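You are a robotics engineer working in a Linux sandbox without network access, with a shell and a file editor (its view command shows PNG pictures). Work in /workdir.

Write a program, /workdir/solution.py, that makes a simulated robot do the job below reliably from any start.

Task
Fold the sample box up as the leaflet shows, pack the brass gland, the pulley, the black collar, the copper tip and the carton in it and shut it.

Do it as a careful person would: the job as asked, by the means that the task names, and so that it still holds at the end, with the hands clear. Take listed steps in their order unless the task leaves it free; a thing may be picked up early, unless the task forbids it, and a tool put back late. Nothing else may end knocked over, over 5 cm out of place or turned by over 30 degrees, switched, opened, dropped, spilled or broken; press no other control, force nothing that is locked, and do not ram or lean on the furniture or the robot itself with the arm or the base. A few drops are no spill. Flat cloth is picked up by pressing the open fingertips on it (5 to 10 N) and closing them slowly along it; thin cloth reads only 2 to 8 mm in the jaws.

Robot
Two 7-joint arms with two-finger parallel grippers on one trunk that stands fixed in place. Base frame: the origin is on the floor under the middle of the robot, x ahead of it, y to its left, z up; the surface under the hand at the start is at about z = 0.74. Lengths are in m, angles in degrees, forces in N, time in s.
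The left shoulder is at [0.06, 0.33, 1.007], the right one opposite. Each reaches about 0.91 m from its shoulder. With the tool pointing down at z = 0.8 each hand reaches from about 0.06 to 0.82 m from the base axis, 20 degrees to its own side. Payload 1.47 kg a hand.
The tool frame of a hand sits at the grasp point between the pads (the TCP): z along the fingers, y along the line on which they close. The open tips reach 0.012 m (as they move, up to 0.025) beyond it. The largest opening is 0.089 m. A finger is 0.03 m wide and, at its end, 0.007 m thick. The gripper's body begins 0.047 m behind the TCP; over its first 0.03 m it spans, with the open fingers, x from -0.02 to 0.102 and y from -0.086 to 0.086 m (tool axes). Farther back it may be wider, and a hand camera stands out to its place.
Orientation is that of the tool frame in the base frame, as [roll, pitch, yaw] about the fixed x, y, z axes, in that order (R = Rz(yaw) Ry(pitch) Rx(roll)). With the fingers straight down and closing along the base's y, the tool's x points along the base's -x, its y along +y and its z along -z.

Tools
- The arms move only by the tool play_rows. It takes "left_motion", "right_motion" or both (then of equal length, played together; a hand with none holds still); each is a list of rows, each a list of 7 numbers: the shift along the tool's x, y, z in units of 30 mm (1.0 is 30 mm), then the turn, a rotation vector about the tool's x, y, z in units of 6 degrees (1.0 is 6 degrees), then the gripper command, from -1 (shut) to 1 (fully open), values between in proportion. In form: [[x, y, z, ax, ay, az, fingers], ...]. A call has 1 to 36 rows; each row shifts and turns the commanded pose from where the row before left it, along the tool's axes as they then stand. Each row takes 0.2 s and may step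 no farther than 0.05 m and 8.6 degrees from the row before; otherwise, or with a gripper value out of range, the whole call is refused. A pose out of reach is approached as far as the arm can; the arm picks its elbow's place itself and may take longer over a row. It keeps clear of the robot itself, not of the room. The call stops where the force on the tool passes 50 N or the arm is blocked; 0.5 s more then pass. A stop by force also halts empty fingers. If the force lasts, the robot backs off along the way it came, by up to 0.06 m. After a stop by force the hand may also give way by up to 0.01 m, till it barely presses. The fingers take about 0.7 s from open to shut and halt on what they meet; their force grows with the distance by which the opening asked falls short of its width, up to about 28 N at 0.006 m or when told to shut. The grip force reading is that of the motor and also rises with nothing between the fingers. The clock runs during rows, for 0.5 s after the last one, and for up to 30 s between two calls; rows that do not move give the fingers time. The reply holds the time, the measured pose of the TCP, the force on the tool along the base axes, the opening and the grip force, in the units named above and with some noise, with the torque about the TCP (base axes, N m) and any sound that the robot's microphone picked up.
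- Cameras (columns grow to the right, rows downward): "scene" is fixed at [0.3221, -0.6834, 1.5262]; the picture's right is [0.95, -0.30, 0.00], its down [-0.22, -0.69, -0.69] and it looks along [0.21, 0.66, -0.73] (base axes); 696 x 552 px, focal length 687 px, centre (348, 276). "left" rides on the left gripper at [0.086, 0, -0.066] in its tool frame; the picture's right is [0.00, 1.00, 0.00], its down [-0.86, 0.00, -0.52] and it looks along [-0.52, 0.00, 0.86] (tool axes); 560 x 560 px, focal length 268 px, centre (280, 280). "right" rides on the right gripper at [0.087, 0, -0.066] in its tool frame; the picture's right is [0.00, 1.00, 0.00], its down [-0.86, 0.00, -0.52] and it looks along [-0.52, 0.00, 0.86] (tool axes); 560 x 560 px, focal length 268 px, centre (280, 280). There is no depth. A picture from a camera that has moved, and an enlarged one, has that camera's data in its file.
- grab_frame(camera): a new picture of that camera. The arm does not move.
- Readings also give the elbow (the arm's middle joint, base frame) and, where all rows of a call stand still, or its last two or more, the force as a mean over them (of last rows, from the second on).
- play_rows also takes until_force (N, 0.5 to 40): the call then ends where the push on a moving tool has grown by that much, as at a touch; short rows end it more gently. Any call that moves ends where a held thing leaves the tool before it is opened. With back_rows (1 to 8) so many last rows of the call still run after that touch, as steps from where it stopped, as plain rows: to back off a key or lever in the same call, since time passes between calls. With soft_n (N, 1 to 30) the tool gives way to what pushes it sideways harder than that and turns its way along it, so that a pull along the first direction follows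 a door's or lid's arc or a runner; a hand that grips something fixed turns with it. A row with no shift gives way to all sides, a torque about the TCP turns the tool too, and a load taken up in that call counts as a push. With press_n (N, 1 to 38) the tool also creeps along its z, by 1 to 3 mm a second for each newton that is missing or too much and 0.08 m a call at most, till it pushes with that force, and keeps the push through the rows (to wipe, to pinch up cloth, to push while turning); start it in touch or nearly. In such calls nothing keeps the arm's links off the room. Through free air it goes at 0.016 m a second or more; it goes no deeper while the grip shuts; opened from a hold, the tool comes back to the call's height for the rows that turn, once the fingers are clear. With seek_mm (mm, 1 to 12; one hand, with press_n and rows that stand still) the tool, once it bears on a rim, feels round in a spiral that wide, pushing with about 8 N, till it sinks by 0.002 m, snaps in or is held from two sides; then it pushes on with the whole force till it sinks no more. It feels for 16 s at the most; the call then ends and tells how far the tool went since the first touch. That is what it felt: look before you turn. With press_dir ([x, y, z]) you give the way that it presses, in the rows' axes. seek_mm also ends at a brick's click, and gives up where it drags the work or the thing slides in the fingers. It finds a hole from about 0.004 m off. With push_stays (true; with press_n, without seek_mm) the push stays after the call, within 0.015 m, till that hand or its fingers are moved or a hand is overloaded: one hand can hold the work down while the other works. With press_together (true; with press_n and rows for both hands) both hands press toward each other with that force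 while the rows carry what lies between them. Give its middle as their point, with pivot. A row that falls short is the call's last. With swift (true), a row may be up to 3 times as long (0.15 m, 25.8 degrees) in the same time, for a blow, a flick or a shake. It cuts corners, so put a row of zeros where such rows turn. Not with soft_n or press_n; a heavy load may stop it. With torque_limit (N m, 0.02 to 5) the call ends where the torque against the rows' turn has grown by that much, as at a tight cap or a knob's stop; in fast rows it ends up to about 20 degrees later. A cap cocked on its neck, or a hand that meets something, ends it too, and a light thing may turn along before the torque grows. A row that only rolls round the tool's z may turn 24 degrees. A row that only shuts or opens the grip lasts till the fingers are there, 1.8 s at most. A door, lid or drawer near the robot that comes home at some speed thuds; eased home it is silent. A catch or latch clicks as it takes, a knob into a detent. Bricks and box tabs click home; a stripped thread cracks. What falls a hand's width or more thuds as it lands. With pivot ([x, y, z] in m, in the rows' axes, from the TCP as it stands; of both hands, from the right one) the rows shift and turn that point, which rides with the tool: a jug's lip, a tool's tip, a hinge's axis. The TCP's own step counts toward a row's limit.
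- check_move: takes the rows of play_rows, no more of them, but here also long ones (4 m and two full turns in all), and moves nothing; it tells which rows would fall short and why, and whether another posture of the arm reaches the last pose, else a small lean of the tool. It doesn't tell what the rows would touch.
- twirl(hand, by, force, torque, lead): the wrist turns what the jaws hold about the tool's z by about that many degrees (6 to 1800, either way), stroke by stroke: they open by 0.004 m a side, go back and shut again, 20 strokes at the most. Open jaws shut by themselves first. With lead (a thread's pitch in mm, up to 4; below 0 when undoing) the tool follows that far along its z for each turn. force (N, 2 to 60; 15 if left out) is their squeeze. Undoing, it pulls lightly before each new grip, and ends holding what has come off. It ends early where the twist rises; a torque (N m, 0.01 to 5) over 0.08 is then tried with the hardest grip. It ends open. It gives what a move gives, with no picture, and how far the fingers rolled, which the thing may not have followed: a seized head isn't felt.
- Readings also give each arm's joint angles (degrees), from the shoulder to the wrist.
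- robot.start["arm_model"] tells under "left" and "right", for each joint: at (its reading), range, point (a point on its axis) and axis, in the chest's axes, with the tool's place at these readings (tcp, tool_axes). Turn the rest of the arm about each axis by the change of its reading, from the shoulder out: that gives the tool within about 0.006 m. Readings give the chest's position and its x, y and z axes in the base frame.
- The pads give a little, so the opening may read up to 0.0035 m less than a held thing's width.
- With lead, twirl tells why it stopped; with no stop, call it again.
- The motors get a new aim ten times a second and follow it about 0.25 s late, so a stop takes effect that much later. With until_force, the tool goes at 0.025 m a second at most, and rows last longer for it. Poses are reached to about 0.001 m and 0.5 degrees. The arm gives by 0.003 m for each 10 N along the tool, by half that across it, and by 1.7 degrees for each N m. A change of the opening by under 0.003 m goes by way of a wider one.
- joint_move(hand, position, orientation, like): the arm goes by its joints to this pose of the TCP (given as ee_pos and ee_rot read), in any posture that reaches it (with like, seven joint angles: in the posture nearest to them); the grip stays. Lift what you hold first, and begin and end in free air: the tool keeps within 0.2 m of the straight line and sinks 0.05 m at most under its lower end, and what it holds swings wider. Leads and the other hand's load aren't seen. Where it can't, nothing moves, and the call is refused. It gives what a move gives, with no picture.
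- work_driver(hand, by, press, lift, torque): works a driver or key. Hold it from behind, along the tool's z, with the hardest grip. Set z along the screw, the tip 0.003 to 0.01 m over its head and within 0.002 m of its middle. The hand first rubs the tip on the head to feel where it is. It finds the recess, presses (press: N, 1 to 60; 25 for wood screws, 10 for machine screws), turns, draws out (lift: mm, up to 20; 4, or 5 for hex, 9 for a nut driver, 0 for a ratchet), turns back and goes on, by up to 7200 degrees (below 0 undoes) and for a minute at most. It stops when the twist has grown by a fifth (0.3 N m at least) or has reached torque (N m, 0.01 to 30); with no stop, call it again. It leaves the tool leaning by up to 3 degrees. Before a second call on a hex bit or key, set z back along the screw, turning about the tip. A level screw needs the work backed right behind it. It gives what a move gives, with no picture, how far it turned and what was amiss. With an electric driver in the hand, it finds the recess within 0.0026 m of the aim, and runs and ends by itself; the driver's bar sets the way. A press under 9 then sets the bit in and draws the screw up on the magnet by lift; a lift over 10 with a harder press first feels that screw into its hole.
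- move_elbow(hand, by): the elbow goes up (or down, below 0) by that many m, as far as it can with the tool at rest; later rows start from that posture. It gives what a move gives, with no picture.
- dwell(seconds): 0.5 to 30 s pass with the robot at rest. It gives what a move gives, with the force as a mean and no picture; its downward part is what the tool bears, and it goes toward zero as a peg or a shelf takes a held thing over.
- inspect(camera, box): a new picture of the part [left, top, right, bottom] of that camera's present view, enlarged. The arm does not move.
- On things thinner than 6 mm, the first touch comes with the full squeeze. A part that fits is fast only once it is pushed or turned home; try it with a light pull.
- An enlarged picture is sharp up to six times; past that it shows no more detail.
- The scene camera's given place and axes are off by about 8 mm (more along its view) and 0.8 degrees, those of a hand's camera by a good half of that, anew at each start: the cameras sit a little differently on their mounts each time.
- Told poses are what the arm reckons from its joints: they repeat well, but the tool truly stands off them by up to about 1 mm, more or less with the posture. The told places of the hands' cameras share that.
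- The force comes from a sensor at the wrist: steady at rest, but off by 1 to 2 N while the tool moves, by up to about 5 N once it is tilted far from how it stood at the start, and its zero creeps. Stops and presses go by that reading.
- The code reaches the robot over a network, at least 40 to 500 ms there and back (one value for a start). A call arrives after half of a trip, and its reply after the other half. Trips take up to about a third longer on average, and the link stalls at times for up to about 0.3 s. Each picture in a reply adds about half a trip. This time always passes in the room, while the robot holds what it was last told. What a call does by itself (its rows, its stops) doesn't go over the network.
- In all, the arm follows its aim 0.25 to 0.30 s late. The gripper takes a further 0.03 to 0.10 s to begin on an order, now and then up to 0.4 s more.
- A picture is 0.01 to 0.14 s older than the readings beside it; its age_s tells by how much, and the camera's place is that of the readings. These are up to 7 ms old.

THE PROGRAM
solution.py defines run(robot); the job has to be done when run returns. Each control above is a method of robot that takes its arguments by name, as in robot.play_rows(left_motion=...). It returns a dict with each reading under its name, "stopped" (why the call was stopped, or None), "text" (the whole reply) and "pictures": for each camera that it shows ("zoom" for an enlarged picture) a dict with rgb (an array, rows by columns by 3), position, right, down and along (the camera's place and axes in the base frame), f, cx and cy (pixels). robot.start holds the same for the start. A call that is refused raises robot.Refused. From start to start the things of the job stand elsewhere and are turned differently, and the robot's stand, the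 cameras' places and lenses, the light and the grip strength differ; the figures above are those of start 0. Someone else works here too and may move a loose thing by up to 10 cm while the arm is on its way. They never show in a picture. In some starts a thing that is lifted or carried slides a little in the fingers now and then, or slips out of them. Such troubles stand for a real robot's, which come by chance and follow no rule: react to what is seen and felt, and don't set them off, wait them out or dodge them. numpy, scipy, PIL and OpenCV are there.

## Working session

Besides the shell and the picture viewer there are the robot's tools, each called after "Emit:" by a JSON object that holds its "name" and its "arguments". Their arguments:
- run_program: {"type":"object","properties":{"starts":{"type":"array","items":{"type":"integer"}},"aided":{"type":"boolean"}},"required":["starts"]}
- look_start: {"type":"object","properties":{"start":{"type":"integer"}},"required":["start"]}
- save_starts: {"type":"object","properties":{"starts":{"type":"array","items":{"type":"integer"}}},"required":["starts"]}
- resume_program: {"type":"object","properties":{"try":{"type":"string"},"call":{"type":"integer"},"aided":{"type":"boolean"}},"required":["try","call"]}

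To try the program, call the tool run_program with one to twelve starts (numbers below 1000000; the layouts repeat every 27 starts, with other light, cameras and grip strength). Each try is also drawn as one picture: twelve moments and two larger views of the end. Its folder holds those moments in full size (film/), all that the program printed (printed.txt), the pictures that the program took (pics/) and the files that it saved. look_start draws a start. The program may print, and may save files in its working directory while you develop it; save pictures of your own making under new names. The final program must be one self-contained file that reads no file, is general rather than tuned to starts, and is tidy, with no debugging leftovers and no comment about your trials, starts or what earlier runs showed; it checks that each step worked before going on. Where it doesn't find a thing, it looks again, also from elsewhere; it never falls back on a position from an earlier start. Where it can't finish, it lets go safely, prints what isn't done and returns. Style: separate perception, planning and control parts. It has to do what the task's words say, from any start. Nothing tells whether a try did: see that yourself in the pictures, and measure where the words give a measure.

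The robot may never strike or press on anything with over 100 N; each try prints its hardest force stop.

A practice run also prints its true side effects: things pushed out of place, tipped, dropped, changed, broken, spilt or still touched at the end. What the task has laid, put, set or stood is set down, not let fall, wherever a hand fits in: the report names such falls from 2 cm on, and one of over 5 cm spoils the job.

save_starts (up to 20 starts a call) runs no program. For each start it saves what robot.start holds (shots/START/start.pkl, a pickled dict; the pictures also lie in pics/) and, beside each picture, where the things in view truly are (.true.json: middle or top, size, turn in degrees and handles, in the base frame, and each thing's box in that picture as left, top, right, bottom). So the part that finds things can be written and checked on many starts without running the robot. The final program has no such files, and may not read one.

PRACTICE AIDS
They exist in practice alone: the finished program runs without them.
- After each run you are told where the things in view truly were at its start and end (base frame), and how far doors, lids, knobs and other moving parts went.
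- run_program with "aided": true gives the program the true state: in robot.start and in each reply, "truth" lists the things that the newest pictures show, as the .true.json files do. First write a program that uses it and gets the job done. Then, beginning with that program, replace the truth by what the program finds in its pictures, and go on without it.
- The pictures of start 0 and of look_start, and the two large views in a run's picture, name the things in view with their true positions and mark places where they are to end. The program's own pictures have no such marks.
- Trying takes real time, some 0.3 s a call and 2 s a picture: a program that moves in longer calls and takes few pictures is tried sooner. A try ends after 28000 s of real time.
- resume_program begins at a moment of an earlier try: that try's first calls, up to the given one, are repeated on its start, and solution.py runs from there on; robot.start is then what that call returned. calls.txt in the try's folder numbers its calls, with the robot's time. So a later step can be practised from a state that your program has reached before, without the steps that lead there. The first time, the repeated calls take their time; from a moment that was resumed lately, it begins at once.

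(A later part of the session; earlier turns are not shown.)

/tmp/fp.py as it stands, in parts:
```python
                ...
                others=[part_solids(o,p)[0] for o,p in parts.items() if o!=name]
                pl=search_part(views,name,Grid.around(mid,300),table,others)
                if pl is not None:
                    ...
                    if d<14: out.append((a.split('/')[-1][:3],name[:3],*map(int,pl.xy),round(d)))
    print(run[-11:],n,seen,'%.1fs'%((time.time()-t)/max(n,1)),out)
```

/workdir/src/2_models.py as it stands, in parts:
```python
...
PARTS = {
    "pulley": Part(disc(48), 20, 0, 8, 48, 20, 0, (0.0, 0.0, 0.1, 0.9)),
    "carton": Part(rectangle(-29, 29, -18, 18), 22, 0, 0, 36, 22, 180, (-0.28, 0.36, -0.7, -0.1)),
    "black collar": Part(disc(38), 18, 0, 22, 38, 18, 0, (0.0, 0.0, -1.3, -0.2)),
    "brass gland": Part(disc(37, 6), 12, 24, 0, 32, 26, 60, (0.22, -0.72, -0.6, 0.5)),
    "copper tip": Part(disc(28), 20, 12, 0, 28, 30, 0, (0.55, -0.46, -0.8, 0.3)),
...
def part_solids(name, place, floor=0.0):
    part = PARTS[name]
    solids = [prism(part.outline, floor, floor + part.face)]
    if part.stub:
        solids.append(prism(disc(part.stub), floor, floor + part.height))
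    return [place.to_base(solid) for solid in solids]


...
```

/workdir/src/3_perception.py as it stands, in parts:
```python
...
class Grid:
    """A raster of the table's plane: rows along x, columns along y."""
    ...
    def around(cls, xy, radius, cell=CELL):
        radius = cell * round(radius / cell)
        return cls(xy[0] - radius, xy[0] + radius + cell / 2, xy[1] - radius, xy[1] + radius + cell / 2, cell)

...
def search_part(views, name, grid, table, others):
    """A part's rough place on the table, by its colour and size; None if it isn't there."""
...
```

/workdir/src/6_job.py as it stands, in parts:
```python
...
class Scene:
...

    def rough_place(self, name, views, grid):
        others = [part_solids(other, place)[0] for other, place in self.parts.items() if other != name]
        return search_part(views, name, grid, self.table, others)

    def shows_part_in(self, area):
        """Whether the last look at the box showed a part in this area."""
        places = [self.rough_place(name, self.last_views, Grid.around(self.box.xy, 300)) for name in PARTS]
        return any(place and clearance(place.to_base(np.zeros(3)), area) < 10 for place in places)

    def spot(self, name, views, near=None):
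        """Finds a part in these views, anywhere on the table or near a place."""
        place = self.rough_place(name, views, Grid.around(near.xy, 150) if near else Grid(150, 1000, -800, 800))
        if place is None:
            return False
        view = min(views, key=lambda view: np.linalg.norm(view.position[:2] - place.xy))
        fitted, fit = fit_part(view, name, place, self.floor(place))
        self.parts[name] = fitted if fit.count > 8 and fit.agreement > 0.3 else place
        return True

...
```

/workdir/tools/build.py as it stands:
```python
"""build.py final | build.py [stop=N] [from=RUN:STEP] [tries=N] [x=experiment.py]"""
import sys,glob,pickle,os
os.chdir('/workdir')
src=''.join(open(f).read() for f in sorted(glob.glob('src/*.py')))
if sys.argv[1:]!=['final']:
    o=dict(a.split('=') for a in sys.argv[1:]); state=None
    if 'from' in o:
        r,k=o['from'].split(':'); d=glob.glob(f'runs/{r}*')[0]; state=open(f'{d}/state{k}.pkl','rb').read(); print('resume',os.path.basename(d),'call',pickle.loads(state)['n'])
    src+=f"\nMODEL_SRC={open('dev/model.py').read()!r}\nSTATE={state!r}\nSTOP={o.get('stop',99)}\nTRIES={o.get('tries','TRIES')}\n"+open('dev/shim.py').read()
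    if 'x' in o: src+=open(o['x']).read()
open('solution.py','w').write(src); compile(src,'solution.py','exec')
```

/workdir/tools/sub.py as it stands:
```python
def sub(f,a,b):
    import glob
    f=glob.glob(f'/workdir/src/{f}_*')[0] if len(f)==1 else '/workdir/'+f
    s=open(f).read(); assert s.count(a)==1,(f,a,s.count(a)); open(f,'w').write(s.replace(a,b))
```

```bash
cd /workdir && cat src/1_base.py src/2_models.py src/4_planning.py
```

```text
"""Folds a mailer box from its flat blank, packs five parts in it and shuts it.

Lengths are in mm, angles in degrees, forces in N. The box frame has its origin on the table under the
middle of the box's floor: u points to the lid, v to the left, w up.
"""
import itertools
import re
from collections import namedtuple
from contextlib import contextmanager, suppress
from functools import partial

import cv2
import numpy as np
from scipy.optimize import least_squares
from scipy.spatial.transform import Rotation

# ======================================================================================================
# Geometry
# ======================================================================================================

TABLE_Z = 740.0
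HANDS = ("left", "right")
SIGN = {"left": 1, "right": -1}
OTHER = {"left": "right", "right": "left"}
U, V, W = np.eye(3)
DOWN = np.diag([-1.0, 1.0, -1.0])


class Trouble(Exception):
    """A step did not work."""


def vec(*values):
    return np.array(values, float)


def sin(angle):
    return np.sin(np.radians(angle))


def cos(angle):
    return np.cos(np.radians(angle))


def wrap(angle, period=360):
    return (angle + period / 2) % period - period / 2


def turn(axis, angle):
    return Rotation.from_rotvec(np.radians(angle) * np.asarray(axis) / np.linalg.norm(axis)).as_matrix()


def heading(direction):
    return np.degrees(np.arctan2(direction[1], direction[0]))


class Place(namedtuple("Place", "x y yaw")):
    """A frame that lies on the table."""

    @property
    def axes(self):
        c, s = cos(self.yaw), sin(self.yaw)
        return np.array([[c, -s, 0], [s, c, 0], [0, 0, 1]])

    @property
    def xy(self):
        return vec(self.x, self.y)

    def to_base(self, points):
        return np.asarray(points, float) @ self.axes.T + (self.x, self.y, TABLE_Z)

    def to_local(self, points):
        return (np.asarray(points, float) - (self.x, self.y, TABLE_Z)) @ self.axes


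ROOM = Place(0.0, 0.0, 0.0)


def prism(outline, low, high):
    return np.array([(x, y, z) for z in (low, high) for x, y in outline], float)


def rectangle(x0, x1, y0, y1):
    return [(x0, y0), (x1, y0), (x1, y1), (x0, y1)]


def disc(diameter, corners=24):
    return [(diameter / 2 * cos(a), diameter / 2 * sin(a)) for a in np.arange(corners) * 360 / corners]


# ======================================================================================================
# Models of the box, the parts and the gripper: each is a list of convex solids
# ======================================================================================================

CARD = 3.0
Panel = namedtuple("Panel", "parent hinge outward outlines")


def box_panels():
    """The blank, panel by panel: the panel it hangs on, a point of the crease, the way it extends."""
    panels = {
        "floor": Panel(None, None, None, [rectangle(-69.1, 69.2, -86.6, 86.6)]),
        "front wall": Panel("floor", -69.1 * U, -U, [rectangle(-114, -69.1, -87.7, 87.7)]),
        "wall top": Panel("front wall", -114 * U, -U, [rectangle(-120.8, -114, -85, 85)]),
        "inner wall": Panel("wall top", -120.8 * U, -U, [
            [(-120.8, -83.6), (-120.8, 83.6), (-163.2, 80.6), (-163.2, -80.6)],
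            rectangle(-166.2, -160, 32, 63), rectangle(-166.2, -160, -63, -32)]),
        "back wall": Panel("floor", 69.2 * U, U, [rectangle(69.2, 114.3, -86.2, 86.2)]),
        "lid": Panel("back wall", 114.3 * U, U, [rectangle(114.3, 242.6, -82.5, 82.5)]),
        "flap": Panel("lid", 242.6 * U, U, [[(242.6, -77), (242.6, 77), (278.1, 65.3), (278.1, -65.3)]]),
    }
    for side, s in SIGN.items():
        def mirrored(outline):
            return [[(u, s * v) for u, v in outline]]
        panels[side + " side"] = Panel("floor", s * 86.6 * V, s * V, mirrored(rectangle(-66.1, 66.1, 86.6, 131.2)))
        panels[side + " front ear"] = Panel(side + " side", -65.6 * U, -U, mirrored(
            [(-65.6, 89.5), (-123.8, 89.5), (-123.8, 119), (-104.3, 129), (-65.6, 129)]))
        panels[side + " back ear"] = Panel(side + " side", 65.7 * U, U, mirrored(
            [(65.7, 89.5), (118, 89.5), (118, 119), (98.3, 129), (65.7, 129)]))
        panels[side + " wing"] = Panel("lid", s * 81.6 * V, s * V, mirrored(
            [(120.3, 81.6), (121.6, 88.5), (126.7, 96.2), (134.8, 103.5), (146, 110.7), (160.7, 118.5),
             (220.7, 118.5), (234.5, 81.6)]))
    return panels


PANELS = box_panels()


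def box_solids(folds):
    """The solids of each panel in the box frame, with the creases at the given angles."""
    frames, solids = {}, {}
    for name, panel in PANELS.items():
        axes, shift = frames.get(panel.parent, (np.eye(3), np.zeros(3)))
        if folds.get(name):
            hinge, bend = panel.hinge + CARD / 2 * W, turn(np.cross(panel.outward, W), folds[name])
            axes, shift = axes @ bend, shift + axes @ (hinge - bend @ hinge)
        frames[name] = axes, shift
        solids[name] = [prism(outline, 0, CARD) @ axes.T + shift for outline in panel.outlines]
    return solids


def joined(solids):
    return [solid for group in solids.values() for solid in group]


# face: height of the face that shows its outline from above. stub, bore: diameters of what stands on it and of
# the hole in it. width: between the jaws, along the part's own y.
# period: the turn after which it looks the same. tint: log red/green, log blue/green, range of log brightness.
Part = namedtuple("Part", "outline face stub bore width height period tint")
PARTS = {
    "pulley": Part(disc(48), 20, 0, 8, 48, 20, 0, (0.0, 0.0, 0.1, 0.9)),
    "carton": Part(rectangle(-29, 29, -18, 18), 22, 0, 0, 36, 22, 180, (-0.28, 0.36, -0.7, -0.1)),
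    "black collar": Part(disc(38), 18, 0, 22, 38, 18, 0, (0.0, 0.0, -1.3, -0.2)),
    "brass gland": Part(disc(37, 6), 12, 24, 0, 32, 26, 60, (0.22, -0.72, -0.6, 0.5)),
    "copper tip": Part(disc(28), 20, 12, 0, 28, 30, 0, (0.55, -0.46, -0.8, 0.3)),
}


def part_solids(name, place, floor=0.0):
    part = PARTS[name]
    solids = [prism(part.outline, floor, floor + part.face)]
    if part.stub:
        solids.append(prism(disc(part.stub), floor, floor + part.height))
    return [place.to_base(solid) for solid in solids]


def fingertip_reach(gap):
    """How far the fingertips stand beyond the TCP: the fingers swing on 55 mm links."""
    return np.sqrt(55 ** 2 - (gap / 2 - 9) ** 2) - 29.9


def gripper_solids(gap):
    """The fingers, their links and the gripper's body in the tool frame."""
    def block(xs, ys, zs):
        return np.array(list(itertools.product(xs, ys, zs)), float)
    tip, half = fingertip_reach(gap), gap / 2
    solids = [block((-38, 38), (-50, 50), (-47, -100))]
    for s in (-1, 1):
        knuckle = block((-14, 14), (s * (half + 4), s * (half + 44)), (tip - 58, tip - 70))
        solids.append(np.vstack([block((-15, 15), (s * half, s * (half + 6)), (tip, tip - 42)),
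                                 block((-11, 11), (s * half, s * (half + 13)), (tip - 9,)), knuckle]))
        solids.append(np.vstack([knuckle, block((-14, 14), (s * 14, s * 48), (-78, -98))]))
    return solids


# ======================================================================================================
# Planning: poses for the folds (box frame), places for the box, grasps and places for the parts
# ======================================================================================================

Pose = namedtuple("Pose", "tcp axes gap")
Crease = namedtuple("Crease", "hinge outward length")
Slot = namedtuple("Slot", "u v closing")
Grasp = namedtuple("Grasp", "hand pose opening lean room")
Lookout = namedtuple("Lookout", "u height inward")

SIDE = {hand: Crease(vec(0, 86.6 * s, 1.5), s * V, 44.6) for hand, s in SIGN.items()}
WING = {hand: Crease(vec(190, 81.6 * s, 1.5), s * V, 36.9) for hand, s in SIGN.items()}
FLAP = Crease(vec(242.6, 0, 1.5), U, 35.5)
INNER_WALL = Crease(vec(-117.4, 0, 1.5), -U, 45.8)
BACK_HINGE = vec(69.2, 0, 1.5)
DOUBLE_WALL_U = -65.8
TIPPED = 82
TRAVEL_HEIGHT = 150
PRESS_POINTS = np.array([(u, s * v, CARD) for s in (1, -1) for u, v in ((-138, 40), (-40, 106), (40, 106), (180, 45))])

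# In packing order: each slot leaves room for the fingers between the walls and the parts already there.
SLOTS = {"pulley": Slot(-28, -20, 86), "carton": Slot(27, 30, 63), "black collar": Slot(-2, -57, 13),
         "brass gland": Slot(25, -29, 119), "copper tip": Slot(-22, 36, 87)}
GRIP_HEIGHT = {"pulley": 7, "carton": 7, "black collar": 6, "brass gland": 4.5, "copper tip": 9}


def bearing(angle):
    return vec(cos(angle), sin(angle), 0)


def tool_axes(camera, toward=U, lean=0.0):
    """Fingers down, the camera on the given side, the wrist leaning `toward` a side."""
    return turn(np.cross(W, toward), lean) @ np.column_stack([camera, np.cross(camera, W), -W])


def tip_pose(point, axes, gap, finger=None):
    """Puts the middle between the fingertips at a point, or else the tip of the pad on the side `finger`."""
    aside = 0 if finger is None else np.sign(axes[:, 1] @ finger) * gap / 2
    return Pose(np.asarray(point, float) - axes @ (0, aside, fingertip_reach(gap)), axes, gap)


def tip_of(pose, finger=None):
    return pose.tcp - tip_pose((0, 0, 0), pose.axes, pose.gap, finger).tcp


def shifted(pose, shift, gap=None):
    return Pose(pose.tcp + shift, pose.axes, pose.gap if gap is None else gap)


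def raised(pose, height):
    """The same pose with the fingertips at that height."""
    return shifted(pose, (height - tip_of(pose)[2]) * W)


def placed(frame, pose):
    return Pose(frame.to_base(pose.tcp), frame.axes @ pose.axes, pose.gap)


def seen_from(frame, pose):
    return Pose(frame.to_local(pose.tcp), frame.axes.T @ pose.axes, pose.gap)


def pinch_pose(point, axes, thickness=CARD):
    return tip_pose(point, axes, thickness)._replace(gap=0)


def spanning_pose(near, far, camera):
    """One fingertip at each of two points that lie one behind the other along u."""
    across = far - near
    return tip_pose((near + far) / 2, tool_axes(camera, -U, heading(across[::2])), np.linalg.norm(across))


def rest_pose(hand):
    return Pose(vec(330, 330 * SIGN[hand], 200), tool_axes(U), 60)


def upright_arm_pose(hand):
    return Pose(vec(520, 300 * SIGN[hand], 340), tool_axes(U), 60)


def watch_pose(hand, lookout):
    """Turned inward, the camera is nearly above the creases at the hand's side; else it sees the box's profile."""
    s, (u, height, inward) = SIGN[hand], lookout
    return Pose(vec(u, s * (150 if inward else 115), height), tool_axes(-s * V if inward else s * V), 88)


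def holding_pose(u, v, camera, toward, lean):
    """Shut fingertips just over the card, ready to press it on the table."""
    axes = tool_axes(camera, toward, lean)
    return tip_pose((u, v, CARD + 3 + np.abs(axes[2, :2]) @ (15, 5.5)), axes, 0)


def floor_holder_pose(hand):
    return holding_pose(0, 50 * SIGN[hand], U, SIGN[hand] * V, 12)


def lid_holder_pose(hand):
    return holding_pose(190, 44 * SIGN[hand], U, SIGN[hand] * V, 12)


def edge_pose(crease, camera, angle=0.0):
    """One pad on the table, a little beyond a panel's free edge."""
    point = (crease.hinge + (crease.length * cos(angle) + 7) * crease.outward) * (1, 1, 0)
    return tip_pose(point, tool_axes(camera, crease.outward, 6), 60, crease.outward)


def pad_push(crease, camera, angle, gap=None):
    """One pad behind a panel that stands at that angle."""
    lean, depth = np.interp(angle, (90, 135), (6, 16)), crease.length / 4.5
    axes = tool_axes(camera, crease.outward, lean)
    along, behind = (crease.outward * cos(a) + W * sin(a) for a in (angle, angle - 90))
    point = crease.hinge + CARD / 2 * behind + crease.length * along + depth * (
        axes[:, 2] if angle < 90 - lean else -along)
    return tip_pose(point, axes, gap or np.interp(angle, (50, 100), (60, 26)), crease.outward)


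def ear_poses(hand, end, side_angle):
    """The sweep that turns an ear (end -1: front, 1: back) flat on its side wall, the pinch and the release."""
    s, lean = SIGN[hand], 0.7 * (90 - side_angle)
    axes = tool_axes(U, s * V, lean)
    up, inward, outward = -axes[:, 2], vec(0, -s * cos(lean), sin(lean)), end * U
    hinge = vec(65.6 * end, 86.6 * s, 1.5) + 24 * up

    def behind_ear(angle, distance=CARD / 2):
        pad = 36 * sin(angle) - distance * cos(angle) - np.interp(angle, (70, 100), (17, 0))
        gap = 48 if angle < 110 else min(48, pad + 9)
        return tip_pose(hinge + outward * (36 * cos(angle) + distance * sin(angle) + 15) + inward * (pad - gap / 2),
                        axes, gap)
    sweep = [behind_ear(0, 14)] + [behind_ear(angle) for angle in range(0, 166, 15)]
    release = tip_pose(hinge - 20 * outward + 8 * inward, axes, 30)
    return sweep, pinch_pose(hinge - 20 * outward + 2.6 * inward, axes, 8), [release, shifted(release, 52 * up)]


def inner_wall_point(front, bend, distance):
    """A point in the inner wall, with the front wall raised by `front` and the inner wall bent on by `bend`."""
    def way(angle):
        return vec(-cos(angle), 0, sin(angle))
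    return vec(-69.1, -15, 1.5) + 44.9 * way(front) + 6.8 * way(front + bend / 4) + distance * way(front + bend)


def inner_wall_push(bend, gap):
    """One pad behind the inner wall's free edge."""
    axes = tool_axes(-V, -U, 6)
    return tip_pose(inner_wall_point(bend / 16, bend, 42.4) - CARD / 2 * U + 11 * axes[:, 2], axes, gap, -U)


def inner_wall_grip(front, bend, gap=0):
    """The fingers round the inner wall; while they are open, the outer pad lies on it."""
    axes = tool_axes(-V, -U, 90 - front - bend)
    point = inner_wall_point(front, bend, 20)
    return tip_pose(point - CARD / 2 * U, axes, gap, -U) if gap else pinch_pose(point, axes)


def ears_press(side_angle):
    """A fingertip on the upper edge of each back ear, with the sides at that angle."""
    v, w = 86.6 - 45.5 * sin(side_angle) + 35.9 * cos(side_angle), 45.5 * cos(side_angle) + 35.9 * sin(side_angle)
    return tip_pose((63, 0, w), tool_axes(U), min(2 * v - 12, 89))


def roll_pose(front, top, bend, height):
    """One fingertip on the inner wall, the other at that height on the front wall."""
    def way(angle):
        return vec(-cos(angle), 0, sin(angle))
    foot, inner = vec(-69.1, -15, 1.5), front + top + bend
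    on_inner = foot + 44.9 * way(front) + 6.8 * way(front + top) + 30 * way(inner) + CARD / 2 * way(inner - 90)
    return spanning_pose(foot + height * way(front) + CARD / 2 * way(front - 90), on_inner, -V)


def roll_over_poses(hanging_low):
    """The back of a finger tips the inner wall over, and its tip draws both walls on. The inner wall gets steeper
    only as the front wall rises: lying on the ears, it would drag them along."""
    landing = (-71, 52, 26) if hanging_low else (-64, 63, 26)
    tipping = [(-146, 58, 12), (-100, 69, 20), (-77, 68, 26), landing, (-55, 51, 24)]
    rolling = [(79, 14, 107, 29), (84, 14, 113, 24), (88, 16, 121, 20), (90, 35, 118, 18), (90, 55, 112, 16)]
< truncated lines 360-422 >
...ingertip on the lid, the other behind the flap."""
    on_lid = lid_point(87, lid, along_lid)
    on_flap = lid_point(87, lid, 128.3) + turn(-V, lid) @ (CARD / 2 * W + turn(-V, flap) @ (along_flap, 0, -CARD / 2))
    return spanning_pose(on_flap, on_lid, V)


def tuck_poses():
    """The flap is bent in and led behind the front wall; then one fingertip alone takes the lid down."""
    tuck = [(155, 50, 97, 24), (155, 70, 92, 24), (155, 90, 88, 24), (156, 110, 85, 24), (161, 112, 85, 24),
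            (165, 110, 85, 22), (168, 106, 85, 20)]
    down = [(168.5, 14, 50), (169, 12, 56), (170, 10, 63), (171, 8, 72), (174, 8, 75), (178, 8, 75), (183, 8, 75)]
    return [tuck_pose(*values) for values in tuck] + [
        tip_pose(lid_point(87, lid, 85), tool_axes(V, -U, lean), gap, U) for lid, lean, gap in down]


def backstop_pose():
    """Both fingertips behind the back wall."""
    axes = tool_axes(U, U, 14)
    return tip_pose(vec(72.5, -10, 24) + 15 * axes[:, 0], axes, 70)


def slot_pose(name, slot, side=90):
    return tip_pose((slot.u, slot.v, CARD + GRIP_HEIGHT[name]), tool_axes(bearing(slot.closing + side)),
                    PARTS[name].width)


def look_in_pose():
    return Pose(vec(-60, 0, 125), tool_axes(U), 80)


# --- reach and room -----------------------------------------------------------------------------------

def shoulder(hand):
    return vec(60, 330 * SIGN[hand], 1007)


def wrist_offset(hand, pose):
    return pose.tcp - 247 * pose.axes[:, 2] - shoulder(hand)


def reach_margin(hand, pose):
    x, y, z = wrist_offset(hand, pose).T
    return 640 - np.hypot(np.hypot(x, y) - 76, z)


def lean_and_heading(axes):
    """Splits tool axes into a lean (a level rotation vector) and the side of the camera before leaning."""
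    axis = np.cross(W, -axes[:, 2])
    lean = axis / max(np.linalg.norm(axis), 1e-9) * np.degrees(np.arccos(np.clip(-axes[2, 2], -1, 1)))
    return lean, heading(Rotation.from_rotvec(-np.radians(lean)).apply(axes[:, 0]))


def twist(hand, pose):
    """About how far the last joint is from its middle: it is there with the camera away from the shoulder."""
    return wrap(lean_and_heading(pose.axes)[1] - heading(wrist_offset(hand, pose)))


def gripper_points(pose):
    tip, half = fingertip_reach(pose.gap), pose.gap / 2
    profile = [(0, 0), (6, 0), (13, 9), (20, 20), (26, 30), (29, 35), (32, 40), (44, 58), (44, 70)]
    points = [(x, s * (half + y), tip - z) for x in (-15, 0, 15) for s in (-1, 1) for y, z in profile]
    points += itertools.product((-50, 45, 104), (-16, 16), (-60, -95))
    points += itertools.product((-42, 42), (-50, 50), (-47, -150, -250))
    return np.array(points, float) @ pose.axes.T + pose.tcp


def distances(points, solid):
    """How far points are at least from a solid, taken as an upright prism; below zero inside it."""
    outline = cv2.convexHull(solid[:, :2].astype(np.float32))[:, 0].astype(float)
    sides = np.roll(outline, -1, axis=0) - outline
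    normals = sides[:, ::-1] * (1, -1) / np.maximum(np.linalg.norm(sides, axis=1, keepdims=True), 1e-9)
    beside = (points[..., :2] @ normals.T - (outline * normals).sum(1)).max(-1)
    return np.maximum(beside, points[..., 2] - solid[:, 2].max())


def clearance(points, solids):
    return min((distances(points, solid).min() for solid in solids), default=999.0)


def standing_solids(table):
    return [ROOM.to_base(prism(outline, 0, 300)) for outline in table.obstacles]


def rim_of(points, spacing):
    """Points on the table all round the hull of the given ones."""
    corners = cv2.convexHull(np.array(points, np.float32)[:, :2].copy())[:, 0]
    return np.array([(*(a + (b - a) * t), 0) for a, b in zip(corners, np.roll(corners, -1, axis=0))
                     for t in np.arange(0, 1, spacing / max(np.linalg.norm(b - a), spacing))])


def blank_rim():
    return rim_of(np.vstack(joined(box_solids({}))), 25)


# --- where the box is worked on -----------------------------------------------------------------------

Station = namedtuple("Station", "place lookout area")


def choose_place(table, poses, card, least_x, wanted):
    """The place for the box, near the wanted one, at which these poses are in reach and clear of obstacles."""
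    points = np.vstack([card] + [gripper_points(pose) for _, pose in poses])
    obstacles = standing_solids(table)

    def merit(place):
        reach = min(reach_margin(hand, placed(place, pose)) for hand, pose in poses)
        room = clearance(place.to_base(points), obstacles)
        return (min(reach, 20) + 3 * min(reach - 3, 0) + min(room, 35) + 3 * min(room - 5, 0)
                - 0.05 * np.linalg.norm(place.xy - wanted))
    return max((Place(least_x + dx, y, 0.0) for dx in range(0, 121, 10) for y in range(-80, 221, 10)), key=merit)


def choose_stations(table, blank):
    """Places for three stages: the tray; the back wall and the lid, with the box near enough to reach; packing."""
    def both(make, *values):
        return [(hand, make(hand, *values)) for hand in HANDS]
    over_tray, over_lid, beside_box = Lookout(30, 140, True), Lookout(130, 180, True), Lookout(45, 180, False)
    poses = both(lambda hand: edge_pose(SIDE[hand], U)) + both(lambda hand: ear_poses(hand, 1, 80)[0][0])
    poses += both(floor_holder_pose) + both(watch_pose, over_tray) + both(watch_pose, over_tray._replace(inward=False))
    poses += [("right", inner_wall_grip(90, 30)), ("left", ears_press(76))]
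    least_x = max(440, table.near + 180)
    walls = choose_place(table, poses, blank_rim(), least_x, (least_x, np.clip(blank.y, 0, 100)))

    poses = both(lambda hand: raised(edge_pose(WING[hand], U), TRAVEL_HEIGHT)) + both(lid_holder_pose)
    poses += both(watch_pose, over_lid) + [("left", shifted(tipping_grip(TIPPED), 15 * U))]
    poses += [("left", raised(edge_pose(FLAP, V), height)) for height in (0, TRAVEL_HEIGHT)]
    least_x = max(370, table.near + 75)
    flaps = choose_place(table, poses, blank_rim(), max(330, table.near - 20), (least_x, walls.y))

    poses = both(lambda hand: tip_pose((27, -57 if hand == "left" else 36, 10), tool_axes(U), 40))
    poses += [("left", shifted(lid_push(30, 30), (22, 0, 70))), ("right", shifted(backstop_pose(), 25 * U))]
    packing = choose_place(table, poses, np.zeros((1, 3)), least_x, flaps.xy)
    return [Station(walls, over_tray, rectangle(-215, 150, -185, 185) + rectangle(150, 295, -135, 135)),
            Station(flaps, over_lid, rectangle(-110, 240, -165, 165) + rectangle(240, 325, -80, 80)),
            Station(packing, beside_box, rectangle(-110, 260, -130, 130))]


def work_area(stations):
    """Solids over the part of the table on which the box and the hands round it will move."""
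    areas = [station.place.to_base(prism(station.area, 0, 100)) for station in stations]
    return [np.vstack(pair) for pair in zip(areas, areas[1:] or areas)]


def swept_area(way):
    areas = [place.to_base(blank_rim() + 100 * W) for place in way]
    return [np.vstack(pair) for pair in zip(areas, areas[1:])]


def press_pairs(place, table):
    """Which of the PRESS_POINTS the left hand (rows) and the right hand (columns) can press at the same time."""
    points = place.to_base(PRESS_POINTS)
    free = points[:, 0] > max(table.near + 15, 240)
    for solid in standing_solids(table):
        free &= distances(points + 45 * U, solid) > 85
    left, right = (free & (reach_margin(hand, tip_pose(points + 80 * W, DOWN, 0)) > 5) for hand in HANDS)
    apart = points[:, None] - points
    return left[:, None] & right & (apart[..., 1] > 110) & (np.linalg.norm(apart, axis=-1) > 200)


def plan_stroke(way, table):
    """How far along its way both hands, pressing on the blank, can take it, and their poses for that, row by row.
    They aim a little beyond the end, because the arms give way to the blank's drag."""
    lasting = np.cumprod([press_pairs(place, table) for place in way], axis=0).sum(0)
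    way = way[:lasting.max()]
    if len(way) < 2:
        raise Trouble("the hands do not reach the blank together")
    middle = way[len(way) // 2]
    y = middle.to_base(PRESS_POINTS)[:, 1]
    points = PRESS_POINTS[list(np.unravel_index(np.argmax(1000 * lasting + y[:, None] - y), lasting.shape))]
    places = way[:1]
    for a, b in itertools.pairwise(way):
        count = int(np.linalg.norm(b.to_base(points) - a.to_base(points), axis=1).max() / 6) + 1
        places += [Place(*key) for key in np.linspace(a, b, count + 1)[1:]]
    stroke = {hand: [placed(place, tip_pose(point, tool_axes(bearing(-middle.yaw)), 0)) for place in places]
              for hand, point in zip(HANDS, points)}
    for poses in stroke.values():
        step = poses[-1].tcp - poses[-2].tcp
        poses[-1] = shifted(poses[-1], 5 * step / max(np.linalg.norm(step), 2.5))
    return way[-1], stroke


def plan_slide(box, goal, table, parts=()):
    """The places that the blank passes: it is turned on the way or, if need be, aside."""
    def way(via, angle):
        def at(middle, yaw):
            return Place(*(middle - 56 * bearing(yaw)[:2]), yaw)
        keys = [(*place.to_base(56 * U)[:2], box.yaw + a) for place, a in ((box, 0), (goal, angle))]
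        if via is not None:
            keys[1:1] = [(*via, box.yaw), (*via, box.yaw + angle)]
        keys, places = np.array(keys), [box]
        for a, b in zip(keys, keys[1:]):
            count = int(max(np.linalg.norm((b - a)[:2]) / 40, abs(b - a)[2] / 12)) + 1
            places += [at(key[:2], key[2]) for key in np.linspace(a, b, count + 1)[1:]]
        return places

    def cost(places):
        rims = np.array([place.to_base(rim) for place in places])
        cramped = sum(np.maximum(25 - distances(rims, solid).min(1), 0).sum() for solid in standing_solids(table))
        cramped += sum(np.clip(15 - distances(rims, solid).min(1), 0, 15).max() for solid in parts)
        overhang = np.maximum(table.near - rims[..., 0].min(1), 0).max()
        unreached = sum(not (a & b).any() for a, b in itertools.pairwise(press_pairs(p, table) for p in places))
        return 10 * (cramped + 50 * unreached + max(190 - rims[..., 0].min(), 0)) + overhang + 3 * len(places)
    rim, angle = blank_rim(), wrap(goal.yaw - box.yaw)
    vias = [None] + list(itertools.product(table.near + np.arange(100, 301, 40), range(-160, 281, 40)))
    angles = [angle] if abs(angle) < 120 else [angle, angle - 360 * np.sign(angle)]
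    return min((way(via, a) for via in vias for a in angles), key=cost)


# --- the parts ----------------------------------------------------------------------------------------

def plan_grasp(name, place, floor, solids, hands=HANDS):
    """The grasp with most room round the fingers; the hand leans toward its shoulder only to reach far out."""
    part = PARTS[name]
    point = vec(place.x, place.y, floor + GRIP_HEIGHT[name])

    def grasps():
        for hand, angle in itertools.product(hands, place.yaw + np.arange(0, 360, part.period or 15)):
            for lean in range(0, 28, 3):
                axes = tool_axes(bearing(angle), shoulder(hand) - point, lean)
                pose = tip_pose(point + max(15 * abs(axes[2, 0]) - 3, 0) * W, axes, part.width)
                if reach_margin(hand, placed(ROOM, shifted(pose, 70 * W))) > 4:
                    break
            for opening in (part.width + 24, part.width + 12):
                room = clearance(gripper_points(placed(ROOM, pose._replace(gap=opening))), solids)
                yield Grasp(hand, pose, opening, lean, room)

    def merit(grasp):
        pose = placed(ROOM, grasp.pose)
        reach = reach_margin(grasp.hand, pose)
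        return (min(grasp.room, 12) + 0.3 * (grasp.opening - part.width)
                + 0.02 * SIGN[grasp.hand] * place.y + min(reach - 20, 0) - 100 * abs(pose.axes[2, 1])
                - 0.01 * abs(twist(grasp.hand, pose)) - max(abs(twist(grasp.hand, pose)) - 150, 0))
    return max(grasps(), key=merit)


def fence(u0, u1, v):
    """Solids as high as the walls, all round a rectangle of the box's floor."""
    return [prism(rectangle(*sides), 0, 47) for sides in (
        (-999, u0, -999, 999), (u1, 999, -999, 999), (-999, 999, v, 999), (-999, 999, -999, -v))]


WALLS = fence(-60.8, 64.2, 85)
FREE_FLOOR = fence(-55, 64, 79)


def lies_in_box(name, place, box):
    """Whether the part stands clear of where the lid's flap and wings go."""
    return clearance(box.to_local(np.vstack(part_solids(name, place))), FREE_FLOOR) > -2


def choose_slot(name, solids):
    """The part's own slot or, if something is in its way, the nearest place with room for it and the fingers."""
    part, own = PARTS[name], SLOTS[name]

    def room(spots, closing):
        pose = slot_pose(name, Slot(0, 0, closing))._replace(gap=part.width + 7)
        body = rim_of(part.outline, 8) @ turn(W, closing + 90).T + CARD * W
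        return np.min([distances(spots[:, None] + points, solid).min(1) for points, limits in (
            (body, FREE_FLOOR), (gripper_points(pose), WALLS)) for solid in limits + solids], axis=0)
    if room(vec(own.u, own.v, 0)[None], own.closing)[0] > -1:
        return own
    spots = np.array(list(itertools.product(range(-42, 51, 4), range(-66, 67, 4), [0])))
    closings = own.closing + np.arange(-90, 90, 15)
    merits = np.array([np.minimum(room(spots, closing), 2.5) - 0.003 * abs(closing - own.closing)
                       for closing in closings]) - 0.02 * np.linalg.norm(spots[:, :2] - own[:2], axis=1)
    turned, spot = np.unravel_index(np.argmax(merits), merits.shape)
    return Slot(*spots[spot, :2], closings[turned])


def plan_packing(hand, name, box, solids):
    """The hand with a part at its place in the box, with the camera on the side that twists the wrist less."""
    slot = choose_slot(name, [box.to_local(solid) for solid in solids])
    poses = [slot_pose(name, slot, side) for side in (90, -90)]
    return min(poses, key=lambda pose: abs(twist(hand, placed(box, pose))))


def way_into_box(start, goal):
    """From beside or behind the lid, the way leads along the box's side first."""
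    u, v, _ = start.tcp
    if abs(v) < 90 and u < 90:
        return []
    return [start._replace(tcp=vec(u, np.sign(v) * max(abs(v), 190), 0)),
            goal._replace(tcp=vec(goal.tcp[0], np.sign(v) * 170, 0))]


def parking_spot(hand, start, table, keep_free, others):
    """The nearest spot, easy for this hand to reach, that is clear of the work and of other things."""
    grid = Grid(max(table.near + 50, 280), table.far - 60, table.right + 50, table.left - 50, 10)
    points = grid.points(0).reshape(-1, 3)
    cost = 0.3 * np.linalg.norm(points[:, :2] - start, axis=1)
    for solids, room in ((keep_free, 45), (others, 75), (standing_solids(table), 130)):
        for solid in solids:
            cost += 5 * np.maximum(room - distances(points, solid), 0)
    cost += 5 * np.maximum(np.linalg.norm((points - shoulder(hand))[:, :2], axis=1) - 600, 0)
    cost += 5 * np.maximum(-SIGN[hand] * points[:, 1], 0)
    return points[np.argmin(cost), :2]
```

```bash
cd /workdir && cat src/5_control.py
```

```text
# ======================================================================================================
# Control
# ======================================================================================================

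MAX_ROWS = 36
MAX_TURN = 8.0
GIVE = 0.55
UPRIGHT_ARM_JOINTS = [4, -3, 0, 98, 0, 85, 0]


class Slipped(Trouble):
    """A part left the fingers."""


class OutOfReach(Trouble):
    """An arm has come to the end of its reach or of a joint."""


class Arms:
    """Turns poses in the base frame into rows, and keeps track of where each hand has been told to be."""

    def __init__(self, robot):
        self.robot, self.reply = robot, robot.start
        self.aim = {hand: self.measured(hand) for hand in HANDS}
        self.force_zero = {hand: np.zeros(3) for hand in HANDS}
        self.carrying = None
        self.clicks = 0

    def measured(self, hand):
        return Pose(1000 * vec(*self.reply[hand + "_ee_pos"]),
                    Rotation.from_euler("xyz", self.reply[hand + "_ee_rot"], degrees=True).as_matrix(),
                    min(1000 * self.reply[hand + "_finger_gap"], 89))

    def force(self, hand):
        return vec(*self.reply[hand + "_ft_force"]) - self.force_zero[hand]

    def picture(self, hand):
        return self.robot.grab_frame(camera=hand)["pictures"][hand]

    def steps(self, hand, poses, stride, free):
        """Cuts the way through the poses into rows. In free air the hand turns the way its wrist allows."""
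        last, way = self.aim[hand], []
        joint = SIGN[hand] * self.reply[hand + "_joint angles"][6]
        twisted = joint + wrap(twist(hand, last) - joint)
        for pose in poses:
            (lean, side), (next_lean, next_side) = lean_and_heading(last.axes), lean_and_heading(pose.axes)
            roll = wrap(next_side - side)
            twisted += roll - wrap(heading(wrist_offset(hand, pose)) - heading(wrist_offset(hand, last)))
            if free and abs(twisted) > 180:
                roll, twisted = roll - 360 * np.sign(twisted), wrap(twisted)
            bend = np.linalg.norm(next_lean - lean)
            count = int(max(np.linalg.norm(pose.tcp - last.tcp) / stride, (abs(roll) + bend) / MAX_TURN)) + 1
            for t in np.arange(1, count + 1) / count:
                tilt = Rotation.from_rotvec(np.radians(lean + t * (next_lean - lean))).as_matrix()
                way.append(Pose(last.tcp + t * (pose.tcp - last.tcp), tilt @ tool_axes(bearing(side + t * roll)),
                                last.gap + t * (pose.gap - last.gap)))
            last = pose
        gap = self.aim[hand].gap
        for index, pose in enumerate(way):
            gap = pose.gap if abs(pose.gap - gap) > 3.05 or pose.gap == 0 else gap
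            way[index] = pose._replace(gap=gap)
        return way

    def rows(self, hand, way):
        rows = []
        for last, pose in zip([self.aim[hand]] + way, way):
            rotation = Rotation.from_matrix(last.axes.T @ pose.axes).as_rotvec(degrees=True)
            rows.append([*((pose.tcp - last.tcp) @ last.axes / 30), *(rotation / 6), min(pose.gap / 44.5 - 1, 1)])
        return np.array(rows).tolist()

    def play(self, paths, stride=40, free=False, **options):
        """Moves the hands through their poses. Tells whether a touch that was asked for ended the move."""
        ways = {hand: self.steps(hand, poses, stride, free) for hand, poses in paths.items()}
        length = max(map(len, ways.values())) + free
        ways = {hand: way + way[-1:] * (length - len(way)) for hand, way in ways.items()}
        done = 0
        while done < length:
            batch = {hand: way[done:done + MAX_ROWS] for hand, way in ways.items()}
            try:
                self.reply = self.robot.play_rows(
                    **{hand + "_motion": self.rows(hand, way) for hand, way in batch.items()}, **options)
            except self.robot.Refused as refusal:
                raise Trouble(f"a move was refused: {refusal}") from refusal
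            self.clicks += sum(heard.count("click") for heard in re.findall("heard:.*", self.reply["text"]))
            stop = self.reply["stopped"]
            if not stop:
                self.check_reach({hand: way[-1] for hand, way in batch.items()})
                for hand, way in batch.items():
                    self.arrive(hand, way[-1], free and done + MAX_ROWS >= length, options)
                done += MAX_ROWS
                continue
            row = int((re.findall(r"row (\d+)", stop) or [1])[0])
            touched = "as much as was asked" in stop
            for hand, way in batch.items():
                self.halt(hand, way[:row], touched)
            if touched:
                return True
            if "held thing left" not in stop:
                raise Trouble(stop)
            if self.carrying:
                raise Slipped(f"the {self.carrying} left the fingers")
            return self.play({hand: way[done + row - 1:] for hand, way in ways.items()}, stride, free, **options)
        return False

    def check_reach(self, targets):
        short = re.search(r"(left|right) hand out of reach", self.reply["text"])
        if short and any(np.linalg.norm(self.measured(hand).tcp - target.tcp) > 5 for hand, target in targets.items()):
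            self.aim.update({hand: self.measured(hand)._replace(gap=target.gap) for hand, target in targets.items()})
            raise OutOfReach(f"the {short[1]} hand does not reach a pose")

    def arrive(self, hand, target, free, options):
        """Corrects the reckoning of the told pose by the measured one, where that can be done."""
        measured, force = self.measured(hand), self.force(hand)
        miss = measured.tcp - target.tcp
        self.aim[hand] = target
        if "press_n" in options:
            direction = target.axes @ options["press_dir"]
            self.aim[hand] = shifted(target, direction * (direction @ (miss - GIVE * force)))
        elif free:
            self.force_zero[hand] = self.force_zero[hand] + force
            error = Rotation.from_matrix(target.axes.T @ measured.axes).as_rotvec()
            trust = 1 if np.linalg.norm(miss) > 1.2 else 0.3
            self.aim[hand] = Pose(target.tcp + trust * miss,
                                  target.axes @ Rotation.from_rotvec(0.3 * error).as_matrix(), target.gap)
        elif np.linalg.norm(miss - GIVE * force) > 2 + 0.4 * np.linalg.norm(force):
            self.aim[hand] = shifted(target, miss - GIVE * force)

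    def halt(self, hand, way, on_line):
        """After a stop the told pose is the measured one or, after a touch, the nearest one on the way."""
        measured, nearest = self.measured(hand), []
        for last, pose in zip([self.aim[hand]] + way, way):
            leg = pose.tcp - last.tcp
            nearest.append(shifted(pose, -leg * np.clip((pose.tcp - measured.tcp) @ leg / max(leg @ leg, 1e-9), 0, 1)))
        self.aim[hand] = (min(nearest, key=lambda pose: np.linalg.norm(pose.tcp - measured.tcp)) if on_line
                          else measured._replace(gap=way[-1].gap))

    def travel(self, frame, **paths):
        """Moves one hand or both through free air."""
        self.play({hand: [placed(frame, pose) for pose in poses] for hand, poses in paths.items()}, 45, True)

    def is_wound(self, hand):
        """Whether the shoulder's joints have wound up against each other, which costs reach."""
        return abs(self.reply[hand + "_joint angles"][2]) > 50

    def unwind(self, hand):
        """With the upper arm upright, these joints can turn back while the tool stays nearly at rest."""
        self.travel(ROOM, **{hand: [raised(Hand(self, hand, ROOM).aim, 200), upright_arm_pose(hand)]})
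        self.reply = self.robot.move_elbow(hand=hand, by=0.3)
        self.reply = self.robot.joint_move(hand=hand, position=self.reply[hand + "_ee_pos"],
                                           orientation=self.reply[hand + "_ee_rot"], like=UPRIGHT_ARM_JOINTS)
        self.aim[hand] = self.measured(hand)._replace(gap=self.aim[hand].gap)


class Hand:
    """One hand, with poses and directions given in a frame on the table."""

    def __init__(self, arms, name, frame):
        self.arms, self.name, self.frame = arms, name, frame

    @property
    def aim(self):
        return seen_from(self.frame, self.arms.aim[self.name])

    @property
    def pose(self):
        return seen_from(self.frame, self.arms.measured(self.name))

    @property
    def force(self):
        return self.arms.force(self.name) @ self.frame.axes

    @property
    def grips(self):
        """Whether something keeps the fingers from closing as far as they were told."""
        return self.pose.gap > self.aim.gap + (3 if self.aim.gap else 1.5)

    def travel(self, *poses):
        self.arms.travel(self.frame, **{self.name: poses})

    def move(self, *poses, stride=40, **options):
        return self.arms.play({self.name: [placed(self.frame, pose) for pose in poses]}, stride, **options)

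    def feel(self, shift, force):
        """Moves slowly, at most that far, and tells whether it touched something."""
        return self.move(shifted(self.aim, shift), stride=4, until_force=force)

    def press(self, direction, force, poses=None, **options):
        direction = (direction / np.linalg.norm(direction)) @ self.aim.axes
        self.move(*(poses or [self.aim] * 6), press_n=force, press_dir=direction.tolist(), **options)

    def grip(self, gap):
        self.move(*[self.aim._replace(gap=gap)] * 2)
        return self.pose.gap

    def squeeze(self):
        """Shuts the fingers and keeps on till what they hold has stopped giving way."""
        gap, last = self.grip(0), np.inf
        while last - gap > 0.3:
            gap, last = self.grip(0), gap
        return gap

    def rise(self, height):
        """Goes straight up or, where the arm cannot, up and a little toward the shoulder."""
        try:
            self.travel(raised(self.aim, max(height, tip_of(self.aim)[2])))
        except OutOfReach:
            inward = bearing(heading(self.frame.to_local(shoulder(self.name)) - self.aim.tcp))
            self.travel(raised(shifted(self.aim, 70 * inward), height))

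    @contextmanager
    def holding_down(self, pose, force, brace=0 * U, height=CARD, arc=()):
        """Presses the card on the table, braced toward a side; the hand comes and goes from above or along an arc.
        The press is slanted toward the shoulder, because the arm gives away from it under the load."""
        if arc:
            self.travel(raised(arc[0], TRAVEL_HEIGHT), arc[0])
            self.move(*arc[1:], pose, stride=10)
        else:
            self.travel(raised(pose, 85), pose)
        outward = bearing(heading(wrist_offset(self.name, self.arms.aim[self.name])) - self.frame.yaw)
        direction = -W - 0.55 * outward + 0.2 * brace
        self.press(direction, force / np.linalg.norm(direction), [self.aim] * 8, push_stays=True)
        if not height - 5 < tip_of(self.pose)[2] < tip_of(pose)[2] or self.force[2] < force / 2:
            raise Trouble("the card is not held down")
        yield
        self.move(shifted(pose, -5 * direction), *arc[::-1], stride=10)
        self.rise(85)

    def pinch(self, pose, opening, thickness):
        """Comes along the fingers, shuts them, and checks that they hold that much card."""
        self.travel(shifted(pose, -60 * pose.axes[:, 2], opening))
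        self.move(pose._replace(gap=opening), stride=20)
        self.shut_on(thickness)

    def shut_on(self, thickness):
        gap = self.grip(0)
        if not thickness - 1.6 < gap < thickness + 2.5:
            raise Trouble(f"the fingers hold {gap:.1f} mm instead of {thickness:.0f} mm of card")

    def unpinch(self, opening=30, distance=60):
        self.grip(opening)
        self.travel(shifted(self.aim, -distance * self.aim.axes[:, 2]))

    def lift_edge(self, crease, camera, angle):
        """Presses a pad on a panel's free edge and lifts it by friction. Gives the crease where it was felt."""
        start = edge_pose(crease, camera, angle)
        self.travel(raised(start, 80), raised(start, 36))
        if not self.feel(-39 * W, 2) or tip_of(self.pose, crease.outward)[2] > 2.5:
            raise Trouble("the fingertip does not find the table beside the card")
        self.move(shifted(self.aim, -0.5 * W))
        if not self.feel(-16 * crease.outward, 5):
            raise Trouble("the fingertip does not find the card's edge")
        self.press(-crease.outward, 13)
        felt = (tip_of(self.pose, crease.outward) - crease.hinge) @ crease.outward - crease.length * cos(angle)
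        crease = crease._replace(hinge=crease.hinge + np.clip(felt + 1, -6, 6) * crease.outward)

        def edge(a):
            return crease.length * (crease.outward * cos(a) + W * sin(a))
        for low, high in itertools.pairwise(np.linspace(angle, 60, 5)):
            arc = [shifted(self.aim, edge(a) - edge(low)) for a in np.linspace(low, high, 5)[1:]]
            self.press(-edge((low + high) / 2), 13, arc)
            if np.linalg.norm(tip_of(self.pose, crease.outward) - crease.hinge) < crease.length - 9:
                raise Trouble("the card's edge slid off the pad")
        self.travel(shifted(self.aim, 38 * crease.outward))
        return crease

    def fold_over(self, crease, camera, angle, limit, force):
        """Folds a panel from `angle` on past upright, so that it springs back to about upright."""
        if angle < 22:
            crease, angle = self.lift_edge(crease, camera, angle), 28
        else:
            self.travel(raised(shifted(pad_push(crease, camera, angle), 14 * crease.outward), 80))
        self.move(shifted(pad_push(crease, camera, angle), 8 * crease.outward))
        self.move(*[pad_push(crease, camera, a) for a in np.append(np.arange(angle, limit, 8), limit)])
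        if force:
            self.press(-crease.outward * sin(limit) + W * cos(limit), force)
        self.move(*[pad_push(crease, camera, a, 26) for a in np.linspace(limit - 10, 0.42 * limit, 7)])
        self.rise(TRAVEL_HEIGHT)
```

```bash
cd /workdir && sed -e 's/Grid.around(mid,300)/Grid.around(parts[name].xy,150)/' -e 's/print(run\[-11:\],n,seen/print(run[-11:],round(table.near),n,seen/' /tmp/fp.py > /tmp/fp2.py && time python3 /tmp/fp2.py
```

```text
090_start14 384 12 0 0.6s []
090_start15 384 12 0 0.6s []
090_start16 280 12 0 0.6s []
090_start17 384 12 0 0.6s []
096_start27 284 12 0 0.6s []
096_start28 328 12 0 0.5s []
096_start30 332 12 0 0.6s [('177', 'bla', 522, 231, -14), ('207', 'bla', 522, 231, -14), ('240', 'bla', 522, 231, -14), ('252', 'bla', 522, 231, -14), ('265', 'bla', 522, 231, -14), ('295', 'bla', 522, 231, -14), ('325', 'bla', 522, 231, -14), ('354', 'bla', 522, 231, -14)]
096_start31 328 12 0 0.5s []
096_start32 280 12 0 0.6s []
096_start33 384 11 0 0.6s []
096_start34 280 12 0 0.6s []
097_start29 236 12 0 0.6s []
097_start33 384 12 0 0.6s []
097_start35 328 12 0 0.6s []
097_start36 232 16 0 0.7s [('102', 'pul', 315, 201, -3), ('137', 'pul', 312, 204, 0), ('165', 'pul', 312, 204, 0), ('185', 'pul', 312, 204, 0), ('196', 'pul', 312, 204, 0), ('207', 'pul', 312, 201, -3), ('219', 'pul', 312, 204, 0), ('231', 'pul', 312, 201, -3), ('250', 'pul', 339, 153, -51), ('284', 'pul', 339, 153, -51), ('313', 'pul', 339, 153, -51), ('329', 'pul', 339, 153, -51), ('342', 'pul', 339, 153, -51), ('372', 'pul', 339, 153, -51), ('401', 'pul', 339, 153, -51), ('430', 'pul', 339, 153, -51)]
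097_start37 332 12 0 0.6s []
097_start38 280 12 0 0.7s []
097_start39 232 12 0 0.7s []
097_start40 328 12 0 0.7s []
real	2m22.285s
user	2m3.095s
sys	0m13.998s
```

```bash
cd /workdir && python3 - <<'E'
exec(open('/workdir/tools/sub.py').read())
sub('6','''    def rough_place(self, name, views, grid):
        others = [part_solids(other, place)[0] for other, place in self.parts.items() if other != name]
        return search_part(views, name, grid, self.table, others)

    def shows_part_in(self, area):
        """Whether the last look at the box showed a part in this area."""
        places = [self.rough_place(name, self.last_views, Grid.around(self.box.xy, 300)) for name in PARTS]
''','''    def rough_place(self, name, views, near):
        grid = Grid.around(near.xy, 150) if near else Grid(150, 1000, -800, 800)
        others = [part_solids(other, place)[0] for other, place in self.parts.items() if other != name]
        return search_part(views, name, grid, self.table, others)

    def shows_part_in(self, area):
        """Whether the last look at the box showed that a part has come into this area."""
        places = [self.rough_place(name, self.last_views, near) for name, near in self.parts.items()]
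''')
sub('6','''self.rough_place(name, views, Grid.around(near.xy, 150) if near else Grid(150, 1000, -800, 800))''','''self.rough_place(name, views, near)''')
E
python3 tools/build.py
```

```text
(no output)
```

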